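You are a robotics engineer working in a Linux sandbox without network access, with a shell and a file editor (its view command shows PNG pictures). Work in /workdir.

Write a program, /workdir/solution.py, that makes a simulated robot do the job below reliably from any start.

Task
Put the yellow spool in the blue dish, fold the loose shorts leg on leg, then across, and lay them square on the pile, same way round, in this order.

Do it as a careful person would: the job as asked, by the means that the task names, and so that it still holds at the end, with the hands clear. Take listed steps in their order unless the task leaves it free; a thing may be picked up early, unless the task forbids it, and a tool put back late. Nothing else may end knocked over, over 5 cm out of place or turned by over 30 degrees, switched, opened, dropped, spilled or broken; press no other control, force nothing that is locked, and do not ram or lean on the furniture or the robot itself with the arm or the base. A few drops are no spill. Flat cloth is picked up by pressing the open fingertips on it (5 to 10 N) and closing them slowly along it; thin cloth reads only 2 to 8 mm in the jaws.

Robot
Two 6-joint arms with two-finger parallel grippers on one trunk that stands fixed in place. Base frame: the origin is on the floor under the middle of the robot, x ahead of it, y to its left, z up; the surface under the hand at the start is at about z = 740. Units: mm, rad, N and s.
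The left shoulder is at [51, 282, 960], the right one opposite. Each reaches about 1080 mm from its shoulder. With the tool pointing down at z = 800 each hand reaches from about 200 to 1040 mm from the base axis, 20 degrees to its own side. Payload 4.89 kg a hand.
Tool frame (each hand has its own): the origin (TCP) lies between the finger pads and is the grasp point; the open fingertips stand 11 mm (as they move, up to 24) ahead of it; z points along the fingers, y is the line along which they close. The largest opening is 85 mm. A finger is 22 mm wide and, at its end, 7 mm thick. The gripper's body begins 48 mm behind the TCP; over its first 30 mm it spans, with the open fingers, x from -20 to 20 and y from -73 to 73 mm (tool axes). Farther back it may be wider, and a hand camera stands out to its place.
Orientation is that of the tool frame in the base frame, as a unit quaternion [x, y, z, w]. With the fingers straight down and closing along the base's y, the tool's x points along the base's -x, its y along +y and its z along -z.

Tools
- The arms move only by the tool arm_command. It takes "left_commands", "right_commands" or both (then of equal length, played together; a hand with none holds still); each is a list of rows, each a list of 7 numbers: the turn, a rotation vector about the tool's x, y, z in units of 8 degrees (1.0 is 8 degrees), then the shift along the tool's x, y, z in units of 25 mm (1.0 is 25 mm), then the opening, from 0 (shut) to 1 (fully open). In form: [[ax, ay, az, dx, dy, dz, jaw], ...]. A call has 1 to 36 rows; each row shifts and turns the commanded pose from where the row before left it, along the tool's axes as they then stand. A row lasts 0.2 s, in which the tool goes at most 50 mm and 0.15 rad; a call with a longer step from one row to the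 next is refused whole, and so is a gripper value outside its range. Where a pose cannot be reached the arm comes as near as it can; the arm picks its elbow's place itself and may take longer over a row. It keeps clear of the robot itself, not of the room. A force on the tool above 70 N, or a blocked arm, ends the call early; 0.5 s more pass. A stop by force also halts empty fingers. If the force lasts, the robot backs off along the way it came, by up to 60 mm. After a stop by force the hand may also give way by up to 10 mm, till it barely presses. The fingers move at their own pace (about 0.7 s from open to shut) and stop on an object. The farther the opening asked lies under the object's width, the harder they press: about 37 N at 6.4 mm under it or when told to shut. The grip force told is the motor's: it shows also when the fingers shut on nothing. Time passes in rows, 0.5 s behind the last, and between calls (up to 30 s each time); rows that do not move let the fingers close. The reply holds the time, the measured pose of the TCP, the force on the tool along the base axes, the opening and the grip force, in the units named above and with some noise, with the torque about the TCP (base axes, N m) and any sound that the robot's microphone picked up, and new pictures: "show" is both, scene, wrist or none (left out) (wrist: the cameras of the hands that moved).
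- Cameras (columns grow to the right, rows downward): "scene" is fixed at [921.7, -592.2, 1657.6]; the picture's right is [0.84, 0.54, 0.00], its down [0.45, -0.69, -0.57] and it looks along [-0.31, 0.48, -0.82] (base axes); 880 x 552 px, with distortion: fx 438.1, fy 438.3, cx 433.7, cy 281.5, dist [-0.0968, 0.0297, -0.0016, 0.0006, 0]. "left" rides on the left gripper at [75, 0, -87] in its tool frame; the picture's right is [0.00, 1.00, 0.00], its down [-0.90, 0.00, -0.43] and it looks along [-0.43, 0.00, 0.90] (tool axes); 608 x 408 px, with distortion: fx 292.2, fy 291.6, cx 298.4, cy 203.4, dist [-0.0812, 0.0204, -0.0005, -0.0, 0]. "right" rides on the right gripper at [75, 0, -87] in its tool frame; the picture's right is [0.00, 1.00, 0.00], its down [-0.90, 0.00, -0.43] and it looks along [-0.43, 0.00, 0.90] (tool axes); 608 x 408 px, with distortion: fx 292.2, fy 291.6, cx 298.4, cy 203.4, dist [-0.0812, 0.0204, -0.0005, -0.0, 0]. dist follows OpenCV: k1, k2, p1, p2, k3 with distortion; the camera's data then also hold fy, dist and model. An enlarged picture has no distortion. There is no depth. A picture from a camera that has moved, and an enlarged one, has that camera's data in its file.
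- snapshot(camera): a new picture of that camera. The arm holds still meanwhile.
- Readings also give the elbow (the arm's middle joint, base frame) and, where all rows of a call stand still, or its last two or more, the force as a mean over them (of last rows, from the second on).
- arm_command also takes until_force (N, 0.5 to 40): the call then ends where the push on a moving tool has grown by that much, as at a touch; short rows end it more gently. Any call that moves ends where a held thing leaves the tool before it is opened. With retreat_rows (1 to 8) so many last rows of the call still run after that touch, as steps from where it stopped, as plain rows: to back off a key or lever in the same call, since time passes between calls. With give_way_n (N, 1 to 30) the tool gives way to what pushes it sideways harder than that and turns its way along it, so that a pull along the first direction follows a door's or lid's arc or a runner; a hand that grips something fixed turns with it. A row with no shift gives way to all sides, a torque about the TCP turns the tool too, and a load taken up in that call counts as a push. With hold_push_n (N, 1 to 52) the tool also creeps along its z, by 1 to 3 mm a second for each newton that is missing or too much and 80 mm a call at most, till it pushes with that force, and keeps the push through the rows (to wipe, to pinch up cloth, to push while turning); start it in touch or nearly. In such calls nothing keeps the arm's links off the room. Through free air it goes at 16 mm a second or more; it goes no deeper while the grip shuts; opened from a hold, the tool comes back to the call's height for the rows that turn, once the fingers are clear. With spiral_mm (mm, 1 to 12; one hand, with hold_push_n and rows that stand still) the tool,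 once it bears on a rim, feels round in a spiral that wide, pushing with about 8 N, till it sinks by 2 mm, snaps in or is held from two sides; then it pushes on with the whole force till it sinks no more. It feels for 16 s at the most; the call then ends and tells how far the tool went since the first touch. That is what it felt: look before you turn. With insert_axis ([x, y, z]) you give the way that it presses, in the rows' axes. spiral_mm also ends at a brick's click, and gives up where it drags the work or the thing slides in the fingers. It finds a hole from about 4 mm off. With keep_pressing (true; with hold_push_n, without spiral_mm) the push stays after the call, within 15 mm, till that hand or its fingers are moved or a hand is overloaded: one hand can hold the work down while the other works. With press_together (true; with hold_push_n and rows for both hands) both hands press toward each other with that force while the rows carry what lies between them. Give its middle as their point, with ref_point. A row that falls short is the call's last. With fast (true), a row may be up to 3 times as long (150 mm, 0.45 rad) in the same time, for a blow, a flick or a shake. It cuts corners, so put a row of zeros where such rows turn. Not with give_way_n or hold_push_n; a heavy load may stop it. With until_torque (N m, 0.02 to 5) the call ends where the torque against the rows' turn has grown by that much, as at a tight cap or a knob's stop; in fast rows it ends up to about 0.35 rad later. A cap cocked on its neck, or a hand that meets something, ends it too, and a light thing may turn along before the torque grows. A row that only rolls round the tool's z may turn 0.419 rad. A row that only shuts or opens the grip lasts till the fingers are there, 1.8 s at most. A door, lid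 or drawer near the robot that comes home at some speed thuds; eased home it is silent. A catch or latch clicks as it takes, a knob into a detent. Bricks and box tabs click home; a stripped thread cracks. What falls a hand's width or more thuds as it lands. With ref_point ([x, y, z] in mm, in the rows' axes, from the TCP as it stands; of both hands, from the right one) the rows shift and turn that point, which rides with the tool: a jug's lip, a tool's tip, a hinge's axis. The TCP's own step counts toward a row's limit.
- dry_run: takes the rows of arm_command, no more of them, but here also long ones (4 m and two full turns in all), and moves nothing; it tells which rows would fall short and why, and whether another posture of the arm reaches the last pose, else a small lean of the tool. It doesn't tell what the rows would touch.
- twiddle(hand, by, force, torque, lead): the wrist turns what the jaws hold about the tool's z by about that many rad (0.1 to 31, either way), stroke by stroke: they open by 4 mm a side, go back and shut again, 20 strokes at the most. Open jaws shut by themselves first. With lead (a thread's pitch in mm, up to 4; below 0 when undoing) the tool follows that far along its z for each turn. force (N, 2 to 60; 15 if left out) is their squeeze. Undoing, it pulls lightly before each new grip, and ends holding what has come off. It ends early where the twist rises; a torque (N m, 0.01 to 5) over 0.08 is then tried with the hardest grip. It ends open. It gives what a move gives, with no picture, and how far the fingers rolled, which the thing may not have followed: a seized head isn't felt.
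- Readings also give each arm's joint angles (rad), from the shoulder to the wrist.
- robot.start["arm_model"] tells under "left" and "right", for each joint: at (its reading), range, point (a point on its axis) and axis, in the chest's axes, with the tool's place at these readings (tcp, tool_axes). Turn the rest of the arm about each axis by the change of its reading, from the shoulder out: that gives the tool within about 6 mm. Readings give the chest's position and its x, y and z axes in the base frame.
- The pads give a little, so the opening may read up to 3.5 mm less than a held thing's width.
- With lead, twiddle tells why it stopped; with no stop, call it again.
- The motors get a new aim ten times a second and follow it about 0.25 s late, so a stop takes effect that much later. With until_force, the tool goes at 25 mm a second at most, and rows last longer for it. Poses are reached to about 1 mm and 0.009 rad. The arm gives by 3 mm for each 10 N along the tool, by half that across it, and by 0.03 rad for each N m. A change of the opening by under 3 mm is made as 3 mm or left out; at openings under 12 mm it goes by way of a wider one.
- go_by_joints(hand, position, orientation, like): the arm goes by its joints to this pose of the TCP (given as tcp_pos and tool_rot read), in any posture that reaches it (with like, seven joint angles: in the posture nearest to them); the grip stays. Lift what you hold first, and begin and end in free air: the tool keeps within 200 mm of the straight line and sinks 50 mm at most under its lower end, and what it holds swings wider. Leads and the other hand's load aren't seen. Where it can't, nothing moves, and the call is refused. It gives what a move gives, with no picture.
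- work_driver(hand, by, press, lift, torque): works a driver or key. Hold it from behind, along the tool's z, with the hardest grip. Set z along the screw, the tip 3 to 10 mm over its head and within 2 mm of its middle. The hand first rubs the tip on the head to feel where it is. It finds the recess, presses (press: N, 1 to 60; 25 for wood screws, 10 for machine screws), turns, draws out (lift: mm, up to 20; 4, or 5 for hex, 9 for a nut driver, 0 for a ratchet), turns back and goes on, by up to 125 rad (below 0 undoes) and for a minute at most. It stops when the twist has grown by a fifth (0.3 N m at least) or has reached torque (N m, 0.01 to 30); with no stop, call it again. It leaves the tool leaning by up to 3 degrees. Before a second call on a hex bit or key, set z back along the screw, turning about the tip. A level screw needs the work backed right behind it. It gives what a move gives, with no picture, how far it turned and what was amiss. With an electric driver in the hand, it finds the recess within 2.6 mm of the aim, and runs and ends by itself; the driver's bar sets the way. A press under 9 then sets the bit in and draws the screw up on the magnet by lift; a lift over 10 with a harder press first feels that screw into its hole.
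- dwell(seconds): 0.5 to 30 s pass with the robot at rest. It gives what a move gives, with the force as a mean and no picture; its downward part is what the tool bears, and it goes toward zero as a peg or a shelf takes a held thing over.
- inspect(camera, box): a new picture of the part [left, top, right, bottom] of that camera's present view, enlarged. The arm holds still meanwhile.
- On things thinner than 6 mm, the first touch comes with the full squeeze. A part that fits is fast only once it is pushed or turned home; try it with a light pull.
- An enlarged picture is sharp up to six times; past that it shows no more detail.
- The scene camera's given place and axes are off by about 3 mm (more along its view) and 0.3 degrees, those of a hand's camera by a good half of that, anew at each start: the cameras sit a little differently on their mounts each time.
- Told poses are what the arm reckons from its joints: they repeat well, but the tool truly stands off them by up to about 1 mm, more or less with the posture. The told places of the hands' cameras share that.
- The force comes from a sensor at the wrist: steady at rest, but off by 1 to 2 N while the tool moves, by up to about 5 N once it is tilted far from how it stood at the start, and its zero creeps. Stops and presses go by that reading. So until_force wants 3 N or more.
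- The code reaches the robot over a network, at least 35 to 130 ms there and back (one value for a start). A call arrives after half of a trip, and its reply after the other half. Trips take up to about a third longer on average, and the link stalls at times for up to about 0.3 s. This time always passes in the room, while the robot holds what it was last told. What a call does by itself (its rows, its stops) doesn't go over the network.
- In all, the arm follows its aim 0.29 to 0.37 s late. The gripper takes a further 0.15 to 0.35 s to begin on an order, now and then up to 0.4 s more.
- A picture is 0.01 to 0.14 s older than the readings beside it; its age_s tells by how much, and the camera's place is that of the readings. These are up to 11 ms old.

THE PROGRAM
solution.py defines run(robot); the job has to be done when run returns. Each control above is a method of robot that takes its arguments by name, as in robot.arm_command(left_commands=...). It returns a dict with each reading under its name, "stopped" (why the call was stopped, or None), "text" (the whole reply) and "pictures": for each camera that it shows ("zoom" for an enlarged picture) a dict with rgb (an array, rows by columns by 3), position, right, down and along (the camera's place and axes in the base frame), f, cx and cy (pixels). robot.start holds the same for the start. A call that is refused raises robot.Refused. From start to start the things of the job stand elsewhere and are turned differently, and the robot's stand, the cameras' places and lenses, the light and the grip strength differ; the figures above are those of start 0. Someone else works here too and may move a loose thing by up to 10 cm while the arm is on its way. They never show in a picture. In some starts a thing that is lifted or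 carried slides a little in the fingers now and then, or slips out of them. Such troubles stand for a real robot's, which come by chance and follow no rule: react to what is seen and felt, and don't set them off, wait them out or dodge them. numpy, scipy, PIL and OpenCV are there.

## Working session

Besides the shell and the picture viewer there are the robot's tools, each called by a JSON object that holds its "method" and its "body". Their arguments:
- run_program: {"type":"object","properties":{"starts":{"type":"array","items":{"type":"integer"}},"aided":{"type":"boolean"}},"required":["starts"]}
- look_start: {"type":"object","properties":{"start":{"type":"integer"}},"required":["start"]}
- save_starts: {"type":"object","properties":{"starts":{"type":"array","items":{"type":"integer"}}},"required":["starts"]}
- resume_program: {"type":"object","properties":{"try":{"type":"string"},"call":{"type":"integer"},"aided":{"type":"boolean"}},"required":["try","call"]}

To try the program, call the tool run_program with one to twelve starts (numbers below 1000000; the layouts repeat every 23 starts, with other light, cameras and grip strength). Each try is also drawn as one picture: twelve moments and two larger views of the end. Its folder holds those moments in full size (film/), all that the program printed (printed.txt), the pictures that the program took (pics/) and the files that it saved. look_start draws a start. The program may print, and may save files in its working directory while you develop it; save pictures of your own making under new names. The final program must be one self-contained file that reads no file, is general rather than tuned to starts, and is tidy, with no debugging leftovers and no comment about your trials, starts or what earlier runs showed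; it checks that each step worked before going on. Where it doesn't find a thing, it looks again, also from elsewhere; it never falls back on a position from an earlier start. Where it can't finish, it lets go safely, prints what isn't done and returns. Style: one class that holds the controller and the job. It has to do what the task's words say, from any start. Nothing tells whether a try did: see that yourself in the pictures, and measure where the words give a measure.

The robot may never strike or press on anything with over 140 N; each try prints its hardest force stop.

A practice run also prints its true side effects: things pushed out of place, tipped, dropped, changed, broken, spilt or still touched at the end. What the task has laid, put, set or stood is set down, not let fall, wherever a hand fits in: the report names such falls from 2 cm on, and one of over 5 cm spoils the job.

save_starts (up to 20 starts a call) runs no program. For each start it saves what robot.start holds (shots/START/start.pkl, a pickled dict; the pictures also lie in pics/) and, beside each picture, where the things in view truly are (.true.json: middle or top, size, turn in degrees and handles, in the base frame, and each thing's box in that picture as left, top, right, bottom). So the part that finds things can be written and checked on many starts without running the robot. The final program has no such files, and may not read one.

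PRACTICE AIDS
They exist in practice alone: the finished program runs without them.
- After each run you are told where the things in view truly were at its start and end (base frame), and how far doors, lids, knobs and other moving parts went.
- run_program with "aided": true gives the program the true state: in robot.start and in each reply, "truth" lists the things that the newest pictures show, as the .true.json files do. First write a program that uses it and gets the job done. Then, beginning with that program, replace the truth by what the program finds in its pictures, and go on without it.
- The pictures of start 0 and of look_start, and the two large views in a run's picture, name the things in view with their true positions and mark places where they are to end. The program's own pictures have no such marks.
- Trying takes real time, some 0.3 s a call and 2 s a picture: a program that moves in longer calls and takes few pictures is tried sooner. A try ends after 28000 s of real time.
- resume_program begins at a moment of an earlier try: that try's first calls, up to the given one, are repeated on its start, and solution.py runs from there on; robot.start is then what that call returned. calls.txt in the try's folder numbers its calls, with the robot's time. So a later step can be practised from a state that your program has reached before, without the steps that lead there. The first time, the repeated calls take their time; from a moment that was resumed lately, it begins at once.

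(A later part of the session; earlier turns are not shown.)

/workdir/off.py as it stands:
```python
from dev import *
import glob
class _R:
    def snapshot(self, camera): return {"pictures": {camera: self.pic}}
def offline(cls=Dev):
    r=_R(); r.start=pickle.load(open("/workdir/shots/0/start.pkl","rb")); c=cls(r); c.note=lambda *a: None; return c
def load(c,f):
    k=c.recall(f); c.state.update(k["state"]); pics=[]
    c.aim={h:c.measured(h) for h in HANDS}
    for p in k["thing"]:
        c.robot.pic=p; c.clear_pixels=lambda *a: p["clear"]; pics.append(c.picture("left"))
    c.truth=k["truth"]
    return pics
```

{"method": "run_program", "body": {"starts": [140,163,186,155,178,160,146,145,138,139,142,150], "aided": true}}

```text
start 140: the program ran to its end; ended at 435 s after 190 calls; force stops 0; side effects: suit shorts is still touched; picture: runs/029_start140/film.png
truly, at the start (base frame, mm): yellow spool middle [468.0, -125.0, 758.0], turned -155.0 degrees; fold dish top [535.0, -300.0, 744.0], turned 5.0 degrees; loose pinstripe shorts middle [568.0, 206.0, 776.0], its own corners (two of the hem, then the upper outer ends) [[520.0, 222.0, 741.0], [515.0, 104.0, 741.0], [624.0, 83.0, 744.0], [659.0, 229.0, 742.0]], the middle of its top edge [582.0, 129.0, 741.0], 18% lying open; blue dish middle [535.0, -300.0, 751.0], turned 5.0 degrees
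truly, at the end (base frame, mm): yellow spool middle [533.0, -300.0, 762.0], turned 5.0 degrees; fold dish top [535.0, -300.0, 744.0], turned 5.0 degrees; loose pinstripe shorts middle [925.0, 57.0, 1060.0], its own corners (two of the hem, then the upper outer ends) [[860.0, -273.0, 1213.0], [938.0, 398.0, 1201.0], [959.0, 188.0, 852.0], [924.0, -52.0, 847.0]], the middle of its top edge [971.0, 54.0, 872.0], 16% lying open
crash TimeoutError()

start 163: the program ran to its end; ended at 453 s after 183 calls; force stops 0; side effects: suit shorts is still touched; picture: runs/029_start163/film.png
truly, at the start (base frame, mm): yellow spool middle [468.0, -125.0, 758.0], turned -155.0 degrees; fold dish top [535.0, -300.0, 744.0], turned 5.0 degrees; loose pinstripe shorts middle [568.0, 206.0, 776.0], its own corners (two of the hem, then the upper outer ends) [[520.0, 222.0, 741.0], [515.0, 104.0, 741.0], [624.0, 83.0, 744.0], [659.0, 229.0, 742.0]], the middle of its top edge [582.0, 129.0, 741.0], 18% lying open; blue dish middle [535.0, -300.0, 751.0], turned 5.0 degrees
truly, at the end (base frame, mm): yellow spool middle [542.0, -299.0, 762.0], turned 5.0 degrees; fold dish top [535.0, -300.0, 744.0], turned 5.0 degrees; loose pinstripe shorts middle [439.0, 280.0, 786.0], its own corners (two of the hem, then the upper outer ends) [[536.0, 97.0, 753.0], [517.0, 500.0, 764.0], [376.0, 189.0, 741.0], [348.0, 164.0, 759.0]], the middle of its top edge [506.0, 245.0, 743.0], 33% lying open
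crash TimeoutError()

start 186: the program ran to its end; ended at 472 s after 212 calls; force stops 1, the hardest at 70 N; side effects: suit shorts is still touched; picture: runs/029_start186/film.png
truly, at the start (base frame, mm): yellow spool middle [468.0, -125.0, 758.0], turned -155.0 degrees; fold dish top [535.0, -300.0, 744.0], turned 5.0 degrees; loose pinstripe shorts middle [568.0, 206.0, 776.0], its own corners (two of the hem, then the upper outer ends) [[520.0, 222.0, 741.0], [515.0, 104.0, 741.0], [624.0, 83.0, 744.0], [659.0, 229.0, 742.0]], the middle of its top edge [582.0, 129.0, 741.0], 18% lying open; blue dish middle [535.0, -300.0, 751.0], turned 5.0 degrees
truly, at the end (base frame, mm): yellow spool middle [547.0, -305.0, 762.0], turned 8.0 degrees; fold dish top [535.0, -300.0, 744.0], turned 5.0 degrees; loose pinstripe shorts middle [646.0, -660.0, 783.0], its own corners (two of the hem, then the upper outer ends) [[635.0, -733.0, 773.0], [632.0, -799.0, 787.0], [786.0, -744.0, 782.0], [758.0, -768.0, 795.0]], the middle of its top edge [825.0, -589.0, 790.0], 31% lying open; folded pinstripe shorts middle [642.0, -701.0, 764.0], turned -113.0 degrees; folded pinstripe shorts middle [634.0, -693.0, 748.0], turned -115.0 degrees
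The pinch was cut short: stopped in row 8 (right hand): the force on the tool passed its limit at 70 N (the readings are from after the stop); the commanded pose is now the measured one
crash TimeoutError()

start 155: the program ran to its end; ended at 315 s after 149 calls; force stops 0; side effects: none; picture: runs/029_start155/film.png
truly, at the start (base frame, mm): yellow spool middle [706.0, -243.0, 758.0], turned -6.0 degrees; fold dish top [731.0, -117.0, 744.0], turned 172.0 degrees; loose pinstripe shorts middle [653.0, 250.0, 776.0], its own corners (two of the hem, then the upper outer ends) [[602.0, 250.0, 741.0], [634.0, 137.0, 741.0], [745.0, 151.0, 744.0], [732.0, 301.0, 742.0]], the middle of its top edge [690.0, 181.0, 741.0], 17% lying open; blue dish middle [731.0, -117.0, 751.0], turned 172.0 degrees; folded pinstripe shorts middle [788.0, -565.0, 764.0], turned -104.0 degrees; folded pinstripe shorts middle [774.0, -563.0, 748.0], turned -106.0 degrees
truly, at the end (base frame, mm): yellow spool middle [742.0, -122.0, 762.0], turned -5.0 degrees; fold dish top [729.0, -122.0, 744.0], turned 175.0 degrees; loose pinstripe shorts middle [770.0, -537.0, 784.0], its own corners (two of the hem, then the upper outer ends) [[798.0, -624.0, 773.0], [809.0, -684.0, 785.0], [890.0, -623.0, 773.0], [909.0, -623.0, 783.0]], the middle of its top edge [906.0, -466.0, 776.0], 28% lying open
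The spool is in the dish, and the shorts lie folded on the pile.

start 178: the program ran to its end; ended at 413 s after 161 calls; force stops 0; side effects: none; picture: runs/029_start178/film.png
truly, at the start (base frame, mm): yellow spool middle [706.0, -243.0, 758.0], turned -6.0 degrees; fold dish top [731.0, -117.0, 744.0], turned 172.0 degrees; loose pinstripe shorts middle [653.0, 250.0, 776.0], its own corners (two of the hem, then the upper outer ends) [[602.0, 250.0, 741.0], [634.0, 137.0, 741.0], [745.0, 151.0, 744.0], [732.0, 301.0, 742.0]], the middle of its top edge [690.0, 181.0, 741.0], 17% lying open; blue dish middle [731.0, -117.0, 751.0], turned 172.0 degrees
truly, at the end (base frame, mm): yellow spool middle [756.0, -123.0, 762.0], turned -8.0 degrees; fold dish top [731.0, -117.0, 744.0], turned 172.0 degrees; loose pinstripe shorts middle [768.0, -528.0, 787.0], its own corners (two of the hem, then the upper outer ends) [[785.0, -627.0, 773.0], [815.0, -652.0, 782.0], [877.0, -592.0, 779.0], [875.0, -627.0, 781.0]], the middle of its top edge [935.0, -461.0, 809.0], 26% lying open; folded pinstripe shorts middle [788.0, -565.0, 764.0], turned -104.0 degrees; folded pinstripe shorts middle [774.0, -563.0, 748.0], turned -106.0 degrees
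crash TimeoutError()

start 160: the program ran to its end; ended at 387 s after 173 calls; force stops 0; side effects: none; picture: runs/029_start160/film.png
truly, at the start (base frame, mm): yellow spool middle [634.0, -106.0, 758.0], turned -79.0 degrees; fold dish top [848.0, -420.0, 744.0], turned -90.0 degrees; loose pinstripe shorts middle [691.0, 202.0, 776.0], its own corners (two of the hem, then the upper outer ends) [[642.0, 219.0, 741.0], [636.0, 101.0, 741.0], [745.0, 78.0, 744.0], [781.0, 224.0, 742.0]], the middle of its top edge [703.0, 125.0, 741.0], 17% lying open; blue dish middle [848.0, -420.0, 751.0], turned -90.0 degrees
truly, at the end (base frame, mm): yellow spool middle [848.0, -417.0, 762.0], turned 90.0 degrees; fold dish top [848.0, -420.0, 744.0], turned -90.0 degrees; loose pinstripe shorts middle [678.0, -643.0, 784.0], its own corners (two of the hem, then the upper outer ends) [[745.0, -771.0, 788.0], [708.0, -786.0, 776.0], [822.0, -708.0, 775.0], [821.0, -700.0, 774.0]], the middle of its top edge [827.0, -540.0, 774.0], 28% lying open
The spool is in the dish, and the shorts lie folded on the pile.

start 146: the program ran to its end; ended at 287 s after 137 calls; force stops 0; side effects: none; picture: runs/029_start146/film.png
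truly, at the start (base frame, mm): yellow spool middle [357.0, -123.0, 758.0], turned 108.0 degrees; fold dish top [588.0, -161.0, 744.0], turned -179.0 degrees; loose pinstripe shorts middle [555.0, 299.0, 776.0], its own corners (two of the hem, then the upper outer ends) [[504.0, 300.0, 741.0], [536.0, 186.0, 741.0], [646.0, 199.0, 744.0], [634.0, 349.0, 742.0]], the middle of its top edge [592.0, 230.0, 741.0], 17% lying open; blue dish middle [588.0, -161.0, 751.0], turned -179.0 degrees
truly, at the end (base frame, mm): yellow spool middle [556.0, -167.0, 762.0], turned -179.0 degrees; fold dish top [588.0, -161.0, 744.0], turned -179.0 degrees; loose pinstripe shorts middle [638.0, -508.0, 783.0], its own corners (two of the hem, then the upper outer ends) [[725.0, -641.0, 780.0], [721.0, -657.0, 802.0], [787.0, -550.0, 778.0], [758.0, -566.0, 799.0]], the middle of its top edge [763.0, -380.0, 803.0], 28% lying open; folded pinstripe shorts middle [651.0, -526.0, 764.0], turned -85.0 degrees; folded pinstripe shorts middle [634.0, -538.0, 748.0], turned -88.0 degrees
The spool is in the dish, and the shorts lie folded on the pile.

start 145: the program ran to its end; ended at 340 s after 158 calls; force stops 0; side effects: none; picture: runs/029_start145/film.png
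truly, at the start (base frame, mm): yellow spool middle [759.0, -353.0, 758.0], turned -121.0 degrees; fold dish top [898.0, -620.0, 744.0], turned -90.0 degrees; loose pinstripe shorts middle [673.0, -33.0, 776.0], its own corners (two of the hem, then the upper outer ends) [[628.0, -9.0, 741.0], [606.0, -126.0, 741.0], [710.0, -163.0, 744.0], [767.0, -24.0, 742.0]], the middle of its top edge [675.0, -111.0, 741.0], 17% lying open; folded pinstripe shorts middle [604.0, -709.0, 764.0], turned -88.0 degrees; folded pinstripe shorts middle [586.0, -723.0, 748.0], turned -91.0 degrees
truly, at the end (base frame, mm): yellow spool middle [898.0, -624.0, 762.0], turned -90.0 degrees; fold dish top [898.0, -620.0, 744.0], turned -90.0 degrees; loose pinstripe shorts middle [580.0, -692.0, 783.0], its own corners (two of the hem, then the upper outer ends) [[636.0, -806.0, 773.0], [665.0, -840.0, 784.0], [731.0, -741.0, 789.0], [721.0, -724.0, 807.0]], the middle of its top edge [722.0, -556.0, 785.0], 29% lying open; folded pinstripe shorts middle [603.0, -709.0, 764.0], turned -87.0 degrees
The spool is in the dish, and the shorts lie folded on the pile.

start 138: the program ran to its end; ended at 473 s after 191 calls; force stops 0; side effects: suit shorts is still touched; picture: runs/029_start138/film.png
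truly, at the start (base frame, mm): yellow spool middle [540.0, -40.0, 758.0], turned -140.0 degrees; fold dish top [848.0, -370.0, 744.0], turned -90.0 degrees; loose pinstripe shorts middle [645.0, 306.0, 776.0], its own corners (two of the hem, then the upper outer ends) [[594.0, 303.0, 741.0], [634.0, 191.0, 741.0], [743.0, 212.0, 744.0], [721.0, 361.0, 742.0]], the middle of its top edge [686.0, 239.0, 741.0], 17% lying open; blue dish middle [848.0, -370.0, 751.0], turned -90.0 degrees; folded pinstripe shorts middle [587.0, -610.0, 764.0], turned -84.0 degrees; folded pinstripe shorts middle [571.0, -621.0, 748.0], turned -86.0 degrees
truly, at the end (base frame, mm): yellow spool middle [849.0, -374.0, 762.0], turned -90.0 degrees; fold dish top [848.0, -370.0, 744.0], turned -90.0 degrees; loose pinstripe shorts middle [241.0, 96.0, 1019.0], its own corners (two of the hem, then the upper outer ends) [[171.0, 317.0, 822.0], [282.0, -84.0, 773.0], [309.0, -36.0, 1216.0], [313.0, 241.0, 1208.0]], the middle of its top edge [332.0, 100.0, 1169.0], 23% lying open
crash TimeoutError()

start 139: the program ran to its end; ended at 486 s after 212 calls; force stops 0; side effects: suit shorts is still touched; picture: runs/029_start139/film.png
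truly, at the start (base frame, mm): yellow spool middle [432.0, -47.0, 758.0], turned 99.0 degrees; fold dish top [698.0, -320.0, 744.0], turned -90.0 degrees; loose pinstripe shorts middle [459.0, 385.0, 776.0], its own corners (two of the hem, then the upper outer ends) [[408.0, 389.0, 741.0], [432.0, 273.0, 741.0], [543.0, 279.0, 744.0], [541.0, 429.0, 742.0]], the middle of its top edge [491.0, 313.0, 741.0], 17% lying open; blue dish middle [698.0, -320.0, 751.0], turned -90.0 degrees
truly, at the end (base frame, mm): yellow spool middle [693.0, -319.0, 762.0], turned 90.0 degrees; fold dish top [698.0, -320.0, 744.0], turned -90.0 degrees; loose pinstripe shorts middle [461.0, 195.0, 758.0], its own corners (two of the hem, then the upper outer ends) [[533.0, 76.0, 750.0], [459.0, 277.0, 764.0], [400.0, 174.0, 746.0], [491.0, 46.0, 741.0]], the middle of its top edge [388.0, 151.0, 742.0], 25% lying open; folded pinstripe shorts middle [435.0, -541.0, 764.0], turned -82.0 degrees; folded pinstripe shorts middle [420.0, -552.0, 748.0], turned -84.0 degrees; blue dish middle [698.0, -320.0, 751.0], turned -90.0 degrees
crash TimeoutError()

start 142: the program ran to its end; ended at 331 s after 157 calls; force stops 0; side effects: none; picture: runs/029_start142/film.png
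truly, at the start (base frame, mm): yellow spool middle [692.0, 98.0, 758.0], turned 2.0 degrees; fold dish top [848.0, -270.0, 744.0], turned -90.0 degrees; loose pinstripe shorts middle [643.0, 362.0, 776.0], its own corners (two of the hem, then the upper outer ends) [[592.0, 358.0, 741.0], [632.0, 248.0, 741.0], [741.0, 269.0, 744.0], [718.0, 417.0, 742.0]], the middle of its top edge [685.0, 296.0, 741.0], 17% lying open
truly, at the end (base frame, mm): yellow spool middle [846.0, -268.0, 762.0], turned -90.0 degrees; fold dish top [848.0, -270.0, 744.0], turned -90.0 degrees; loose pinstripe shorts middle [686.0, -515.0, 783.0], its own corners (two of the hem, then the upper outer ends) [[798.0, -615.0, 784.0], [789.0, -642.0, 794.0], [851.0, -514.0, 779.0], [819.0, -552.0, 781.0]], the middle of its top edge [799.0, -384.0, 801.0], 29% lying open
The spool is in the dish, and the shorts lie folded on the pile.

start 150: the program ran to its end; ended at 453 s after 191 calls; force stops 0; side effects: suit shorts is still touched; picture: runs/029_start150/film.png
truly, at the start (base frame, mm): yellow spool middle [471.0, -182.0, 758.0], turned -17.0 degrees; fold dish top [698.0, -370.0, 744.0], turned -90.0 degrees; loose pinstripe shorts middle [497.0, 289.0, 776.0], its own corners (two of the hem, then the upper outer ends) [[452.0, 314.0, 741.0], [426.0, 197.0, 741.0], [530.0, 158.0, 744.0], [590.0, 296.0, 742.0]], the middle of its top edge [497.0, 211.0, 741.0], 17% lying open; blue dish middle [698.0, -370.0, 751.0], turned -90.0 degrees
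truly, at the end (base frame, mm): yellow spool middle [698.0, -367.0, 762.0], turned -90.0 degrees; fold dish top [698.0, -370.0, 744.0], turned -90.0 degrees; loose pinstripe shorts middle [549.0, 68.0, 748.0], its own corners (two of the hem, then the upper outer ends) [[277.0, -188.0, 743.0], [431.0, 405.0, 759.0], [782.0, 160.0, 741.0], [737.0, -104.0, 743.0]], the middle of its top edge [752.0, 21.0, 741.0], 69% lying open; blue dish middle [698.0, -370.0, 751.0], turned -90.0 degrees
crash TimeoutError()
```

```bash
cd /workdir; python3 v/sum.py runs/029_start* | cut -c1-700
```

```text
runs/029_start138 | 36 k4 S283/42 e[] trail trail lay590 | 107 k10 S160/179 e[w,s] lay274 | 133 k12 S12/225 br[(44,144),(58,100)] | 157 k14 br[(0,32),(0,32)] FOLD | 188 k17 H72/138 S166/141 e[s,s] lay517 | 216 k19 S134/142 e[s] lay517 | 244 k21 S141/137 e[] trail trail !stopped in row 7 (left hand): the held thing left the  | 330 k27 S249/53 e[] trail trail lay590 | 404 k33 S157/110 e[w,s,w] lay303 | 430 k35 S172/153 e[w,s,w] lay590 | 459 k37 S180/134 e[w,s] CRASH
runs/029_start139 | 41 k4 S284/40 e[] trail trail lay590 | 114 k10 S140/150 e[s] lay590 | 148 k12 S175/156 e[s] lay590 | 176 k14 S173/157 e[w] lay263 | 201 k16 S22/221 br[(42,72),(52,40)] | 222 k18 br[(0,32),(0,32)] FOLD | 252 k21 H12/118 flaps 0.0 FOLD | 277 k24 F27/75 F6/72 PILE [0. 0.] (0.0, 3, 0, [(20, -8), (-12, 20) 
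     on pile off [ 1. -6.] -0.9 misfit 9 over(near,right,far,left) [-0.  2.  6. -0.] area 72492.0 | true [[179, -297], [185, -266], [277, -180], [262, -193], [271, -19]] 806.0 flaps 0.0 neat True F6/72 | 350 k32 S259/52 e[] trail trail lay590 | 421 k38 S189/102 e[] trail trail !stopped in row 9 (right hand): the held thing left the | 474 k42 S227/60 e[] CRASH
runs/029_start140 | 40 k4 S265/42 e[] trail trail lay590 | 106 k10 S153/180 e[w,s,s] lay273 | 133 k12 S26/216 br[(44,148),(58,120)] | 156 k14 br[(44,36),(48,32)] FOLD | 187 k17 H12/117 flaps 0.0 FOLD | 218 k20 F28/73 F6/72 PILE [-35.  72.] (4.0, 39, 0, [(28, 20), (-12 
     on pile off [-44.   6.] 8.3 misfit 19 over(near,right,far,left) [ 52. -17. -40.  15.] area 67968.0 | true [[118, -203], [157, -237], [220, -146], [196, -165], [186, 9]] 812.0 
     pull [198.  25.] 53 [ 58. -15.] 16 
     on pile off [-22.   6.] -1.2 misfit 36 over(near,right,far,left) [ 22. -18. -16.   8.] area 69368.0 | true [[118, -204], [157, -237], [252, -161], [236, -176], [229, -10]] 819.0 
     pull [ 168. -230.] -21 [22. -4.] 16 
     on pile off [-18.   3.] 3.6 misfit 37 over(near,right,far,left) [23. -9. -6.  5.] area 68880.0 | true [[122, -203], [165, -238], [254, -161], [242, -173], [230, -9]] 817.0 
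     pull [238.  12.] 49 [23. -8.] 16 
     on pile off [-9.  2.] -0.5 misfit 43 over(near,right,far,left) [ 15. -10.   1.   3.] area 69388.0 | true [[123, -204], [164, -239], [270, -163], [261, -177], [239, -18]] 819.0 
     pull [ 182. -233.] -20 [ 9. -2.] 16 
     on pile off [-5. -1.] -0.1 misfit 40 over(near,right,far,left) [ 16. -11.   1.  -0.] area 68636.0 | true [[122, -203], [162, -235], [268, -166], [261, -180], [241, -19]] 815.0 neat False F6/72 | 372 k36 S254/44 e[] trail trail CRASH
runs/029_start142 | 38 k4 S279/42 e[] trail trail lay590 | 121 k10 S129/149 e[s] lay590 | 149 k12 S145/178 e[w,s,s] lay283 | 174 k14 S37/209 br[(44,132),(58,96)] | 192 k16 br[(20,32),(20,32)] FOLD | 218 k19 H13/116 flaps 0.0 FOLD | 241 k22 F28/71 F7/71 PILE [0. 0.] (0.5, 12, 0, [(20, 20), (-12, 20 
     on pile off [ 7. -2.] 0.6 misfit 13 over(near,right,far,left) [-5. -3. 14. -2.] area 70828.0 | true [[205, -259], [197, -287], [285, -172], [253, -199], [267, -26]] 810.0 
     pull [   4. -139.] 181 [-7.  3.] 16 
     on pile off [ 8. -3.] -0.1 misfit 14 over(near,right,far,left) [-2. -3. 13. -4.] area 69856.0 | true [[203, -259], [194, -288], [285, -172], [247, -202], [265, -32]] 816.0 
     pull [   5. -138.] 180 [-8.  3.] 16 
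     on pile off [ 3. -2.] -0.9 misfit 19 over(near,right,far,left) [ 1. -5.  6. -3.] area 68820.0 | true [[197, -261], [181, -284], [275, -177], [234, -205], [259, -38]] 823.0 flaps 0.0 neat True
runs/029_start145 | 38 k4 S291/40 e[] trail trail !stopped in row 8 (right hand): the held thing left the | 83 k8 S226/55 e[] trail trail lay584 | 157 k14 S145/146 e[s] lay590 | 183 k16 S133/164 e[w,s] lay282 | 207 k18 S48/220 br[(44,148),(58,112)] | 225 k20 br[(22,32),(22,32)] FOLD | 256 k23 H10/114 flaps 0.0 FOLD | 281 k26 F25/71 F7/71 PILE [-3. 15.] (2.2, 27, 0, [(32, 20), (-12,  
     on pile off [-4. -1.] 2.3 misfit 7 over(near,right,far,left) [ 6. -4. -5. -0.] area 70352.0 | true [[163, -248], [191, -283], [260, -186], [251, -168], [257, -1]] 808.0 flaps 0.0 neat True
runs/029_start146 | 38 k4 S274/41 e[] trail trail lay590 | 112 k10 S151/184 e[w,s,s] lay279 | 137 k12 S33/232 br[(42,160),(57,128)] | 156 k14 br[(41,32),(41,32)] FOLD | 187 k17 H13/115 flaps 0.0 FOLD | 214 k20 F12/72 F6/71 PILE [0. 0.] (0.5, 15, 0, [(20, 20), (-12, 20 
     on pile off [12. -2.] 4.5 misfit 18 over(near,right,far,left) [-10.  -3.  11.  -2.] area 68860.0 | true [[204, -269], [214, -288], [280, -180], [253, -194], [255, -8]] 804.0 
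     pull [   9. -147.] 184 [-12.  13.] 16 
     on pile off [ 3. -2.] 0.9 misfit 14 over(near,right,far,left) [ 1. -0. -2. -3.] area 68928.0 | true [[195, -274], [189, -289], [264, -188], [234, -202], [254, -17]] 815.0 flaps 0.0 neat True
runs/029_start150 | 39 k4 S274/40 e[] trail trail lay590 | 113 k10 S207/91 e[] trail trail lay590 | 191 k16 S194/115 e[w] lay304 | 217 k18 S17/227 br[(42,148),(58,108)] | 238 k20 br[(30,32),(30,32)] FOLD | 263 k23 H12/115 flaps 0.0 FOLD | 290 k26 F21/71 F7/71 PILE [0. 0.] (0.0, 0, 0, [(32, 20), (-12, 20) 
     on pile off [ 3. -6.] -1.4 misfit 19 over(near,right,far,left) [-4. -1.  5. -3.] area 69956.0 | true [[182, -261], [180, -287], [249, -211], [264, -196], [268, -33]] 808.0 flaps 0.0 neat True F6/71 | 366 k34 S297/33 e[] trail trail lay590 | 444 k40 S148/172 e[s,w] CRASH
runs/029_start155 | 30 k2 S273/42 e[] trail trail lay590 | 102 k8 S171/172 e[s,w] lay284 | 130 k10 S19/230 br[(42,152),(58,100)] | 147 k12 br[(2,32),(2,32)] FOLD | 178 k15 H15/117 flaps 0.0 FOLD | 204 k18 F22/75 F8/71 PILE [-18.  36.] (4.2, 39, 0, [(28, 20), (-12 
     on pile off [-22.   2.] 3.1 misfit 17 over(near,right,far,left) [ 24. -15. -27.   5.] area 67572.0 | true [[155, -198], [174, -270], [237, -172], [233, -178], [236, 2]] 807.0 
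     pull [234.  10.] 48 [25. -4.] 13 
     on pile off [-11.   5.] -0.5 misfit 28 over(near,right,far,left) [ 11. -15.  -5.   4.] area 69016.0 | true [[155, -198], [174, -270], [242, -175], [253, -175], [239, -11]] 813.0 
     pull [ 180. -231.] -20 [11. -5.] 16 
     on pile off [-9.  1.] 1.9 misfit 26 over(near,right,far,left) [10. -9. -3. -1.] area 67772.0 | true [[159, -204], [184, -258], [242, -181], [259, -176], [239, -11]] 810.0 
     pull [251.   5.] 47 [12. -5.] 15 
     on pile off [-4.  1.] 0.3 misfit 30 over(near,right,far,left) [  2. -10.   6.  -1.] area 67052.0 | true [[159, -204], [184, -259], [248, -180], [266, -176], [224, -24]] 812.0 flaps 0.0 neat True
runs/029_start160 | 34 k4 S278/40 e[] trail trail lay590 | 106 k10 S213/67 e[] trail trail lay590 | 183 k16 S165/140 e[s] lay590 | 210 k18 S161/162 e[w,s] lay285 | 235 k20 S24/223 br[(44,140),(58,100)] | 258 k22 br[(14,32),(14,32)] FOLD | 288 k25 H10/113 flaps 0.0 FOLD | 312 k28 F27/72 F7/71 PILE [-8. 29.] (3.5, 36, 0, [(32, 20), (-12,  
     on pile off [-21.   3.] 3.3 misfit 20 over(near,right,far,left) [ 20. -17. -27.   5.] area 67000.0 | true [[173, -245], [137, -264], [232, -174], [231, -166], [234, -1]] 808.0 
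     pull [235.  12.] 48 [26. -9.] 16 
     on pile off [-9.  5.] 0.6 misfit 24 over(near,right,far,left) [  6. -17.  -4.   6.] area 69084.0 | true [[173, -247], [137, -264], [247, -180], [245, -172], [243, -12]] 812.0 flaps 0.0 neat True
runs/029_start163 | 37 k4 S274/41 e[] trail trail lay590 | 113 k10 S159/180 e[w,s,s] lay274 | 139 k12 S25/214 br[(44,152),(58,128)] | 160 k14 br[(36,32),(36,32)] FOLD | 194 k17 H17/116 flaps 0.0 FOLD | 222 k20 F11/74 F7/71 PILE [-22.  45.] (5.5, 45, 0, [(28, 20), (-12 
     on pile off [-30.  -2.] 2.9 misfit 54 over(near,right,far,left) [ 25. -19. -37.   1.] area 62132.0 | true [[130, -216], [164, -223], [229, -167], [212, -179], [218, -10]] 812.0 
     pull [226.   5.] 48 [34. -5.] 16 
     on pile off [-16.   4.] -2.3 misfit 57 over(near,right,far,left) [  9. -23. -13.   6.] area 63720.0 | true [[130, -216], [164, -224], [245, -172], [233, -178], [235, -17]] 815.0 
     pull [ 172. -234.] -22 [18. -4.] 16 
     on pile off [-11.   0.] 0.6 misfit 56 over(near,right,far,left) [  4. -17. -13.   0.] area 61728.0 | true [[133, -220], [161, -217], [241, -176], [237, -181], [235, -17]] 815.0 neat False F7/71 | 341 k32 S287/43 e[] trail trail lay491 | 431 k38 S117/145 e[] trail CRASH
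runs/029_start178 | 35 k2 S273/40 e[] trail trail !stopped in row 14 (right hand): the held thing left th | 88 k6 S231/61 e[] trail trail lay577 | 169 k12 S150/129 e[] trail trail lay590 | 238 k18 S142/128 e[s] lay590 | 268 k20 S142/162 e[w] lay286 | 296 k22 S26/224 br[(44,144),(56,116)] | 315 k24 br[(28,32),(28,32)] FOLD | 345 k27 H10/115 flaps 0.0 FOLD | 370 k30 F27/72 F8/71 PILE [-4.  9.] (5.7, 45, 0, [(20, 20), (-12,  CRASH
runs/029_start186 | 41 k4 S270/40 e[] trail trail lay590 | 116 k10 S141/181 e[s,w] lay244 | 142 k12 S37/204 e[s,s] lay590 | 173 k14 S143/168 e[s,s] lay590 | 204 k16 S150/166 e[s,s] lay590 | 238 k18 S161/143 e[s] !70N lay590 | 268 k20 S142/174 e[w,s] lay280 | 295 k22 S41/206 br[(44,144),(56,120)] | 315 k24 br[(36,32),(36,32)] FOLD | 344 k27 H9/111 flaps 0.0 FOLD | 369 k30 F24/73 F6/72 PILE [-35.  72.] (4.0, 39, 0, [(28, 20), (-12 
     on pile off [-29.  54.] 1.8 misfit 29 over(near,right,far,left) [ 27. -77. -21.  51.] area 66600.0 | true [[139, -171], [162, -198], [230, -92], [221, -116], [223, 68]] 811.0 
     pull [ 166. -178.] -18 [ 25. -56.] 16 
     on pile off [-19.  33.] 1.9 misfit 21 over(near,right,far,left) [ 21. -32. -13.  34.] area 71832.0 | true [[135, -176], [179, -241], [253, -101], [241, -131], [227, 52]] 807.0 
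     pull [ 176. -200.] -18 [ 16. -35.] 16 
     on pile off [-15.  27.] 3.1 misfit 26 over(near,right,far,left) [ 19. -16.  -4.  32.] area 74628.0 | true [[137, -179], [175, -260], [259, -101], [246, -132], [229, 51]] 810.0 
     pull [ 182. -204.] -17 [ 14. -29.] 16 
     on pile off [-1. 14.] 2.5 misfit 24 over(near,right,far,left) [10. -4.  8. 24.] area 75508.0 | true [[137, -182], [175, -270], [277, -132], [260, -163], [255, 29]] 813.0 
     pull [ 190. -273.] -42 [ -7. -17.] 16 CRASH
```

```bash
cd /workdir && python3 v/p.py 320 runs/029_start{138,139,142,145,146,150,155,160} >/dev/null
```

```text
(no output)
```

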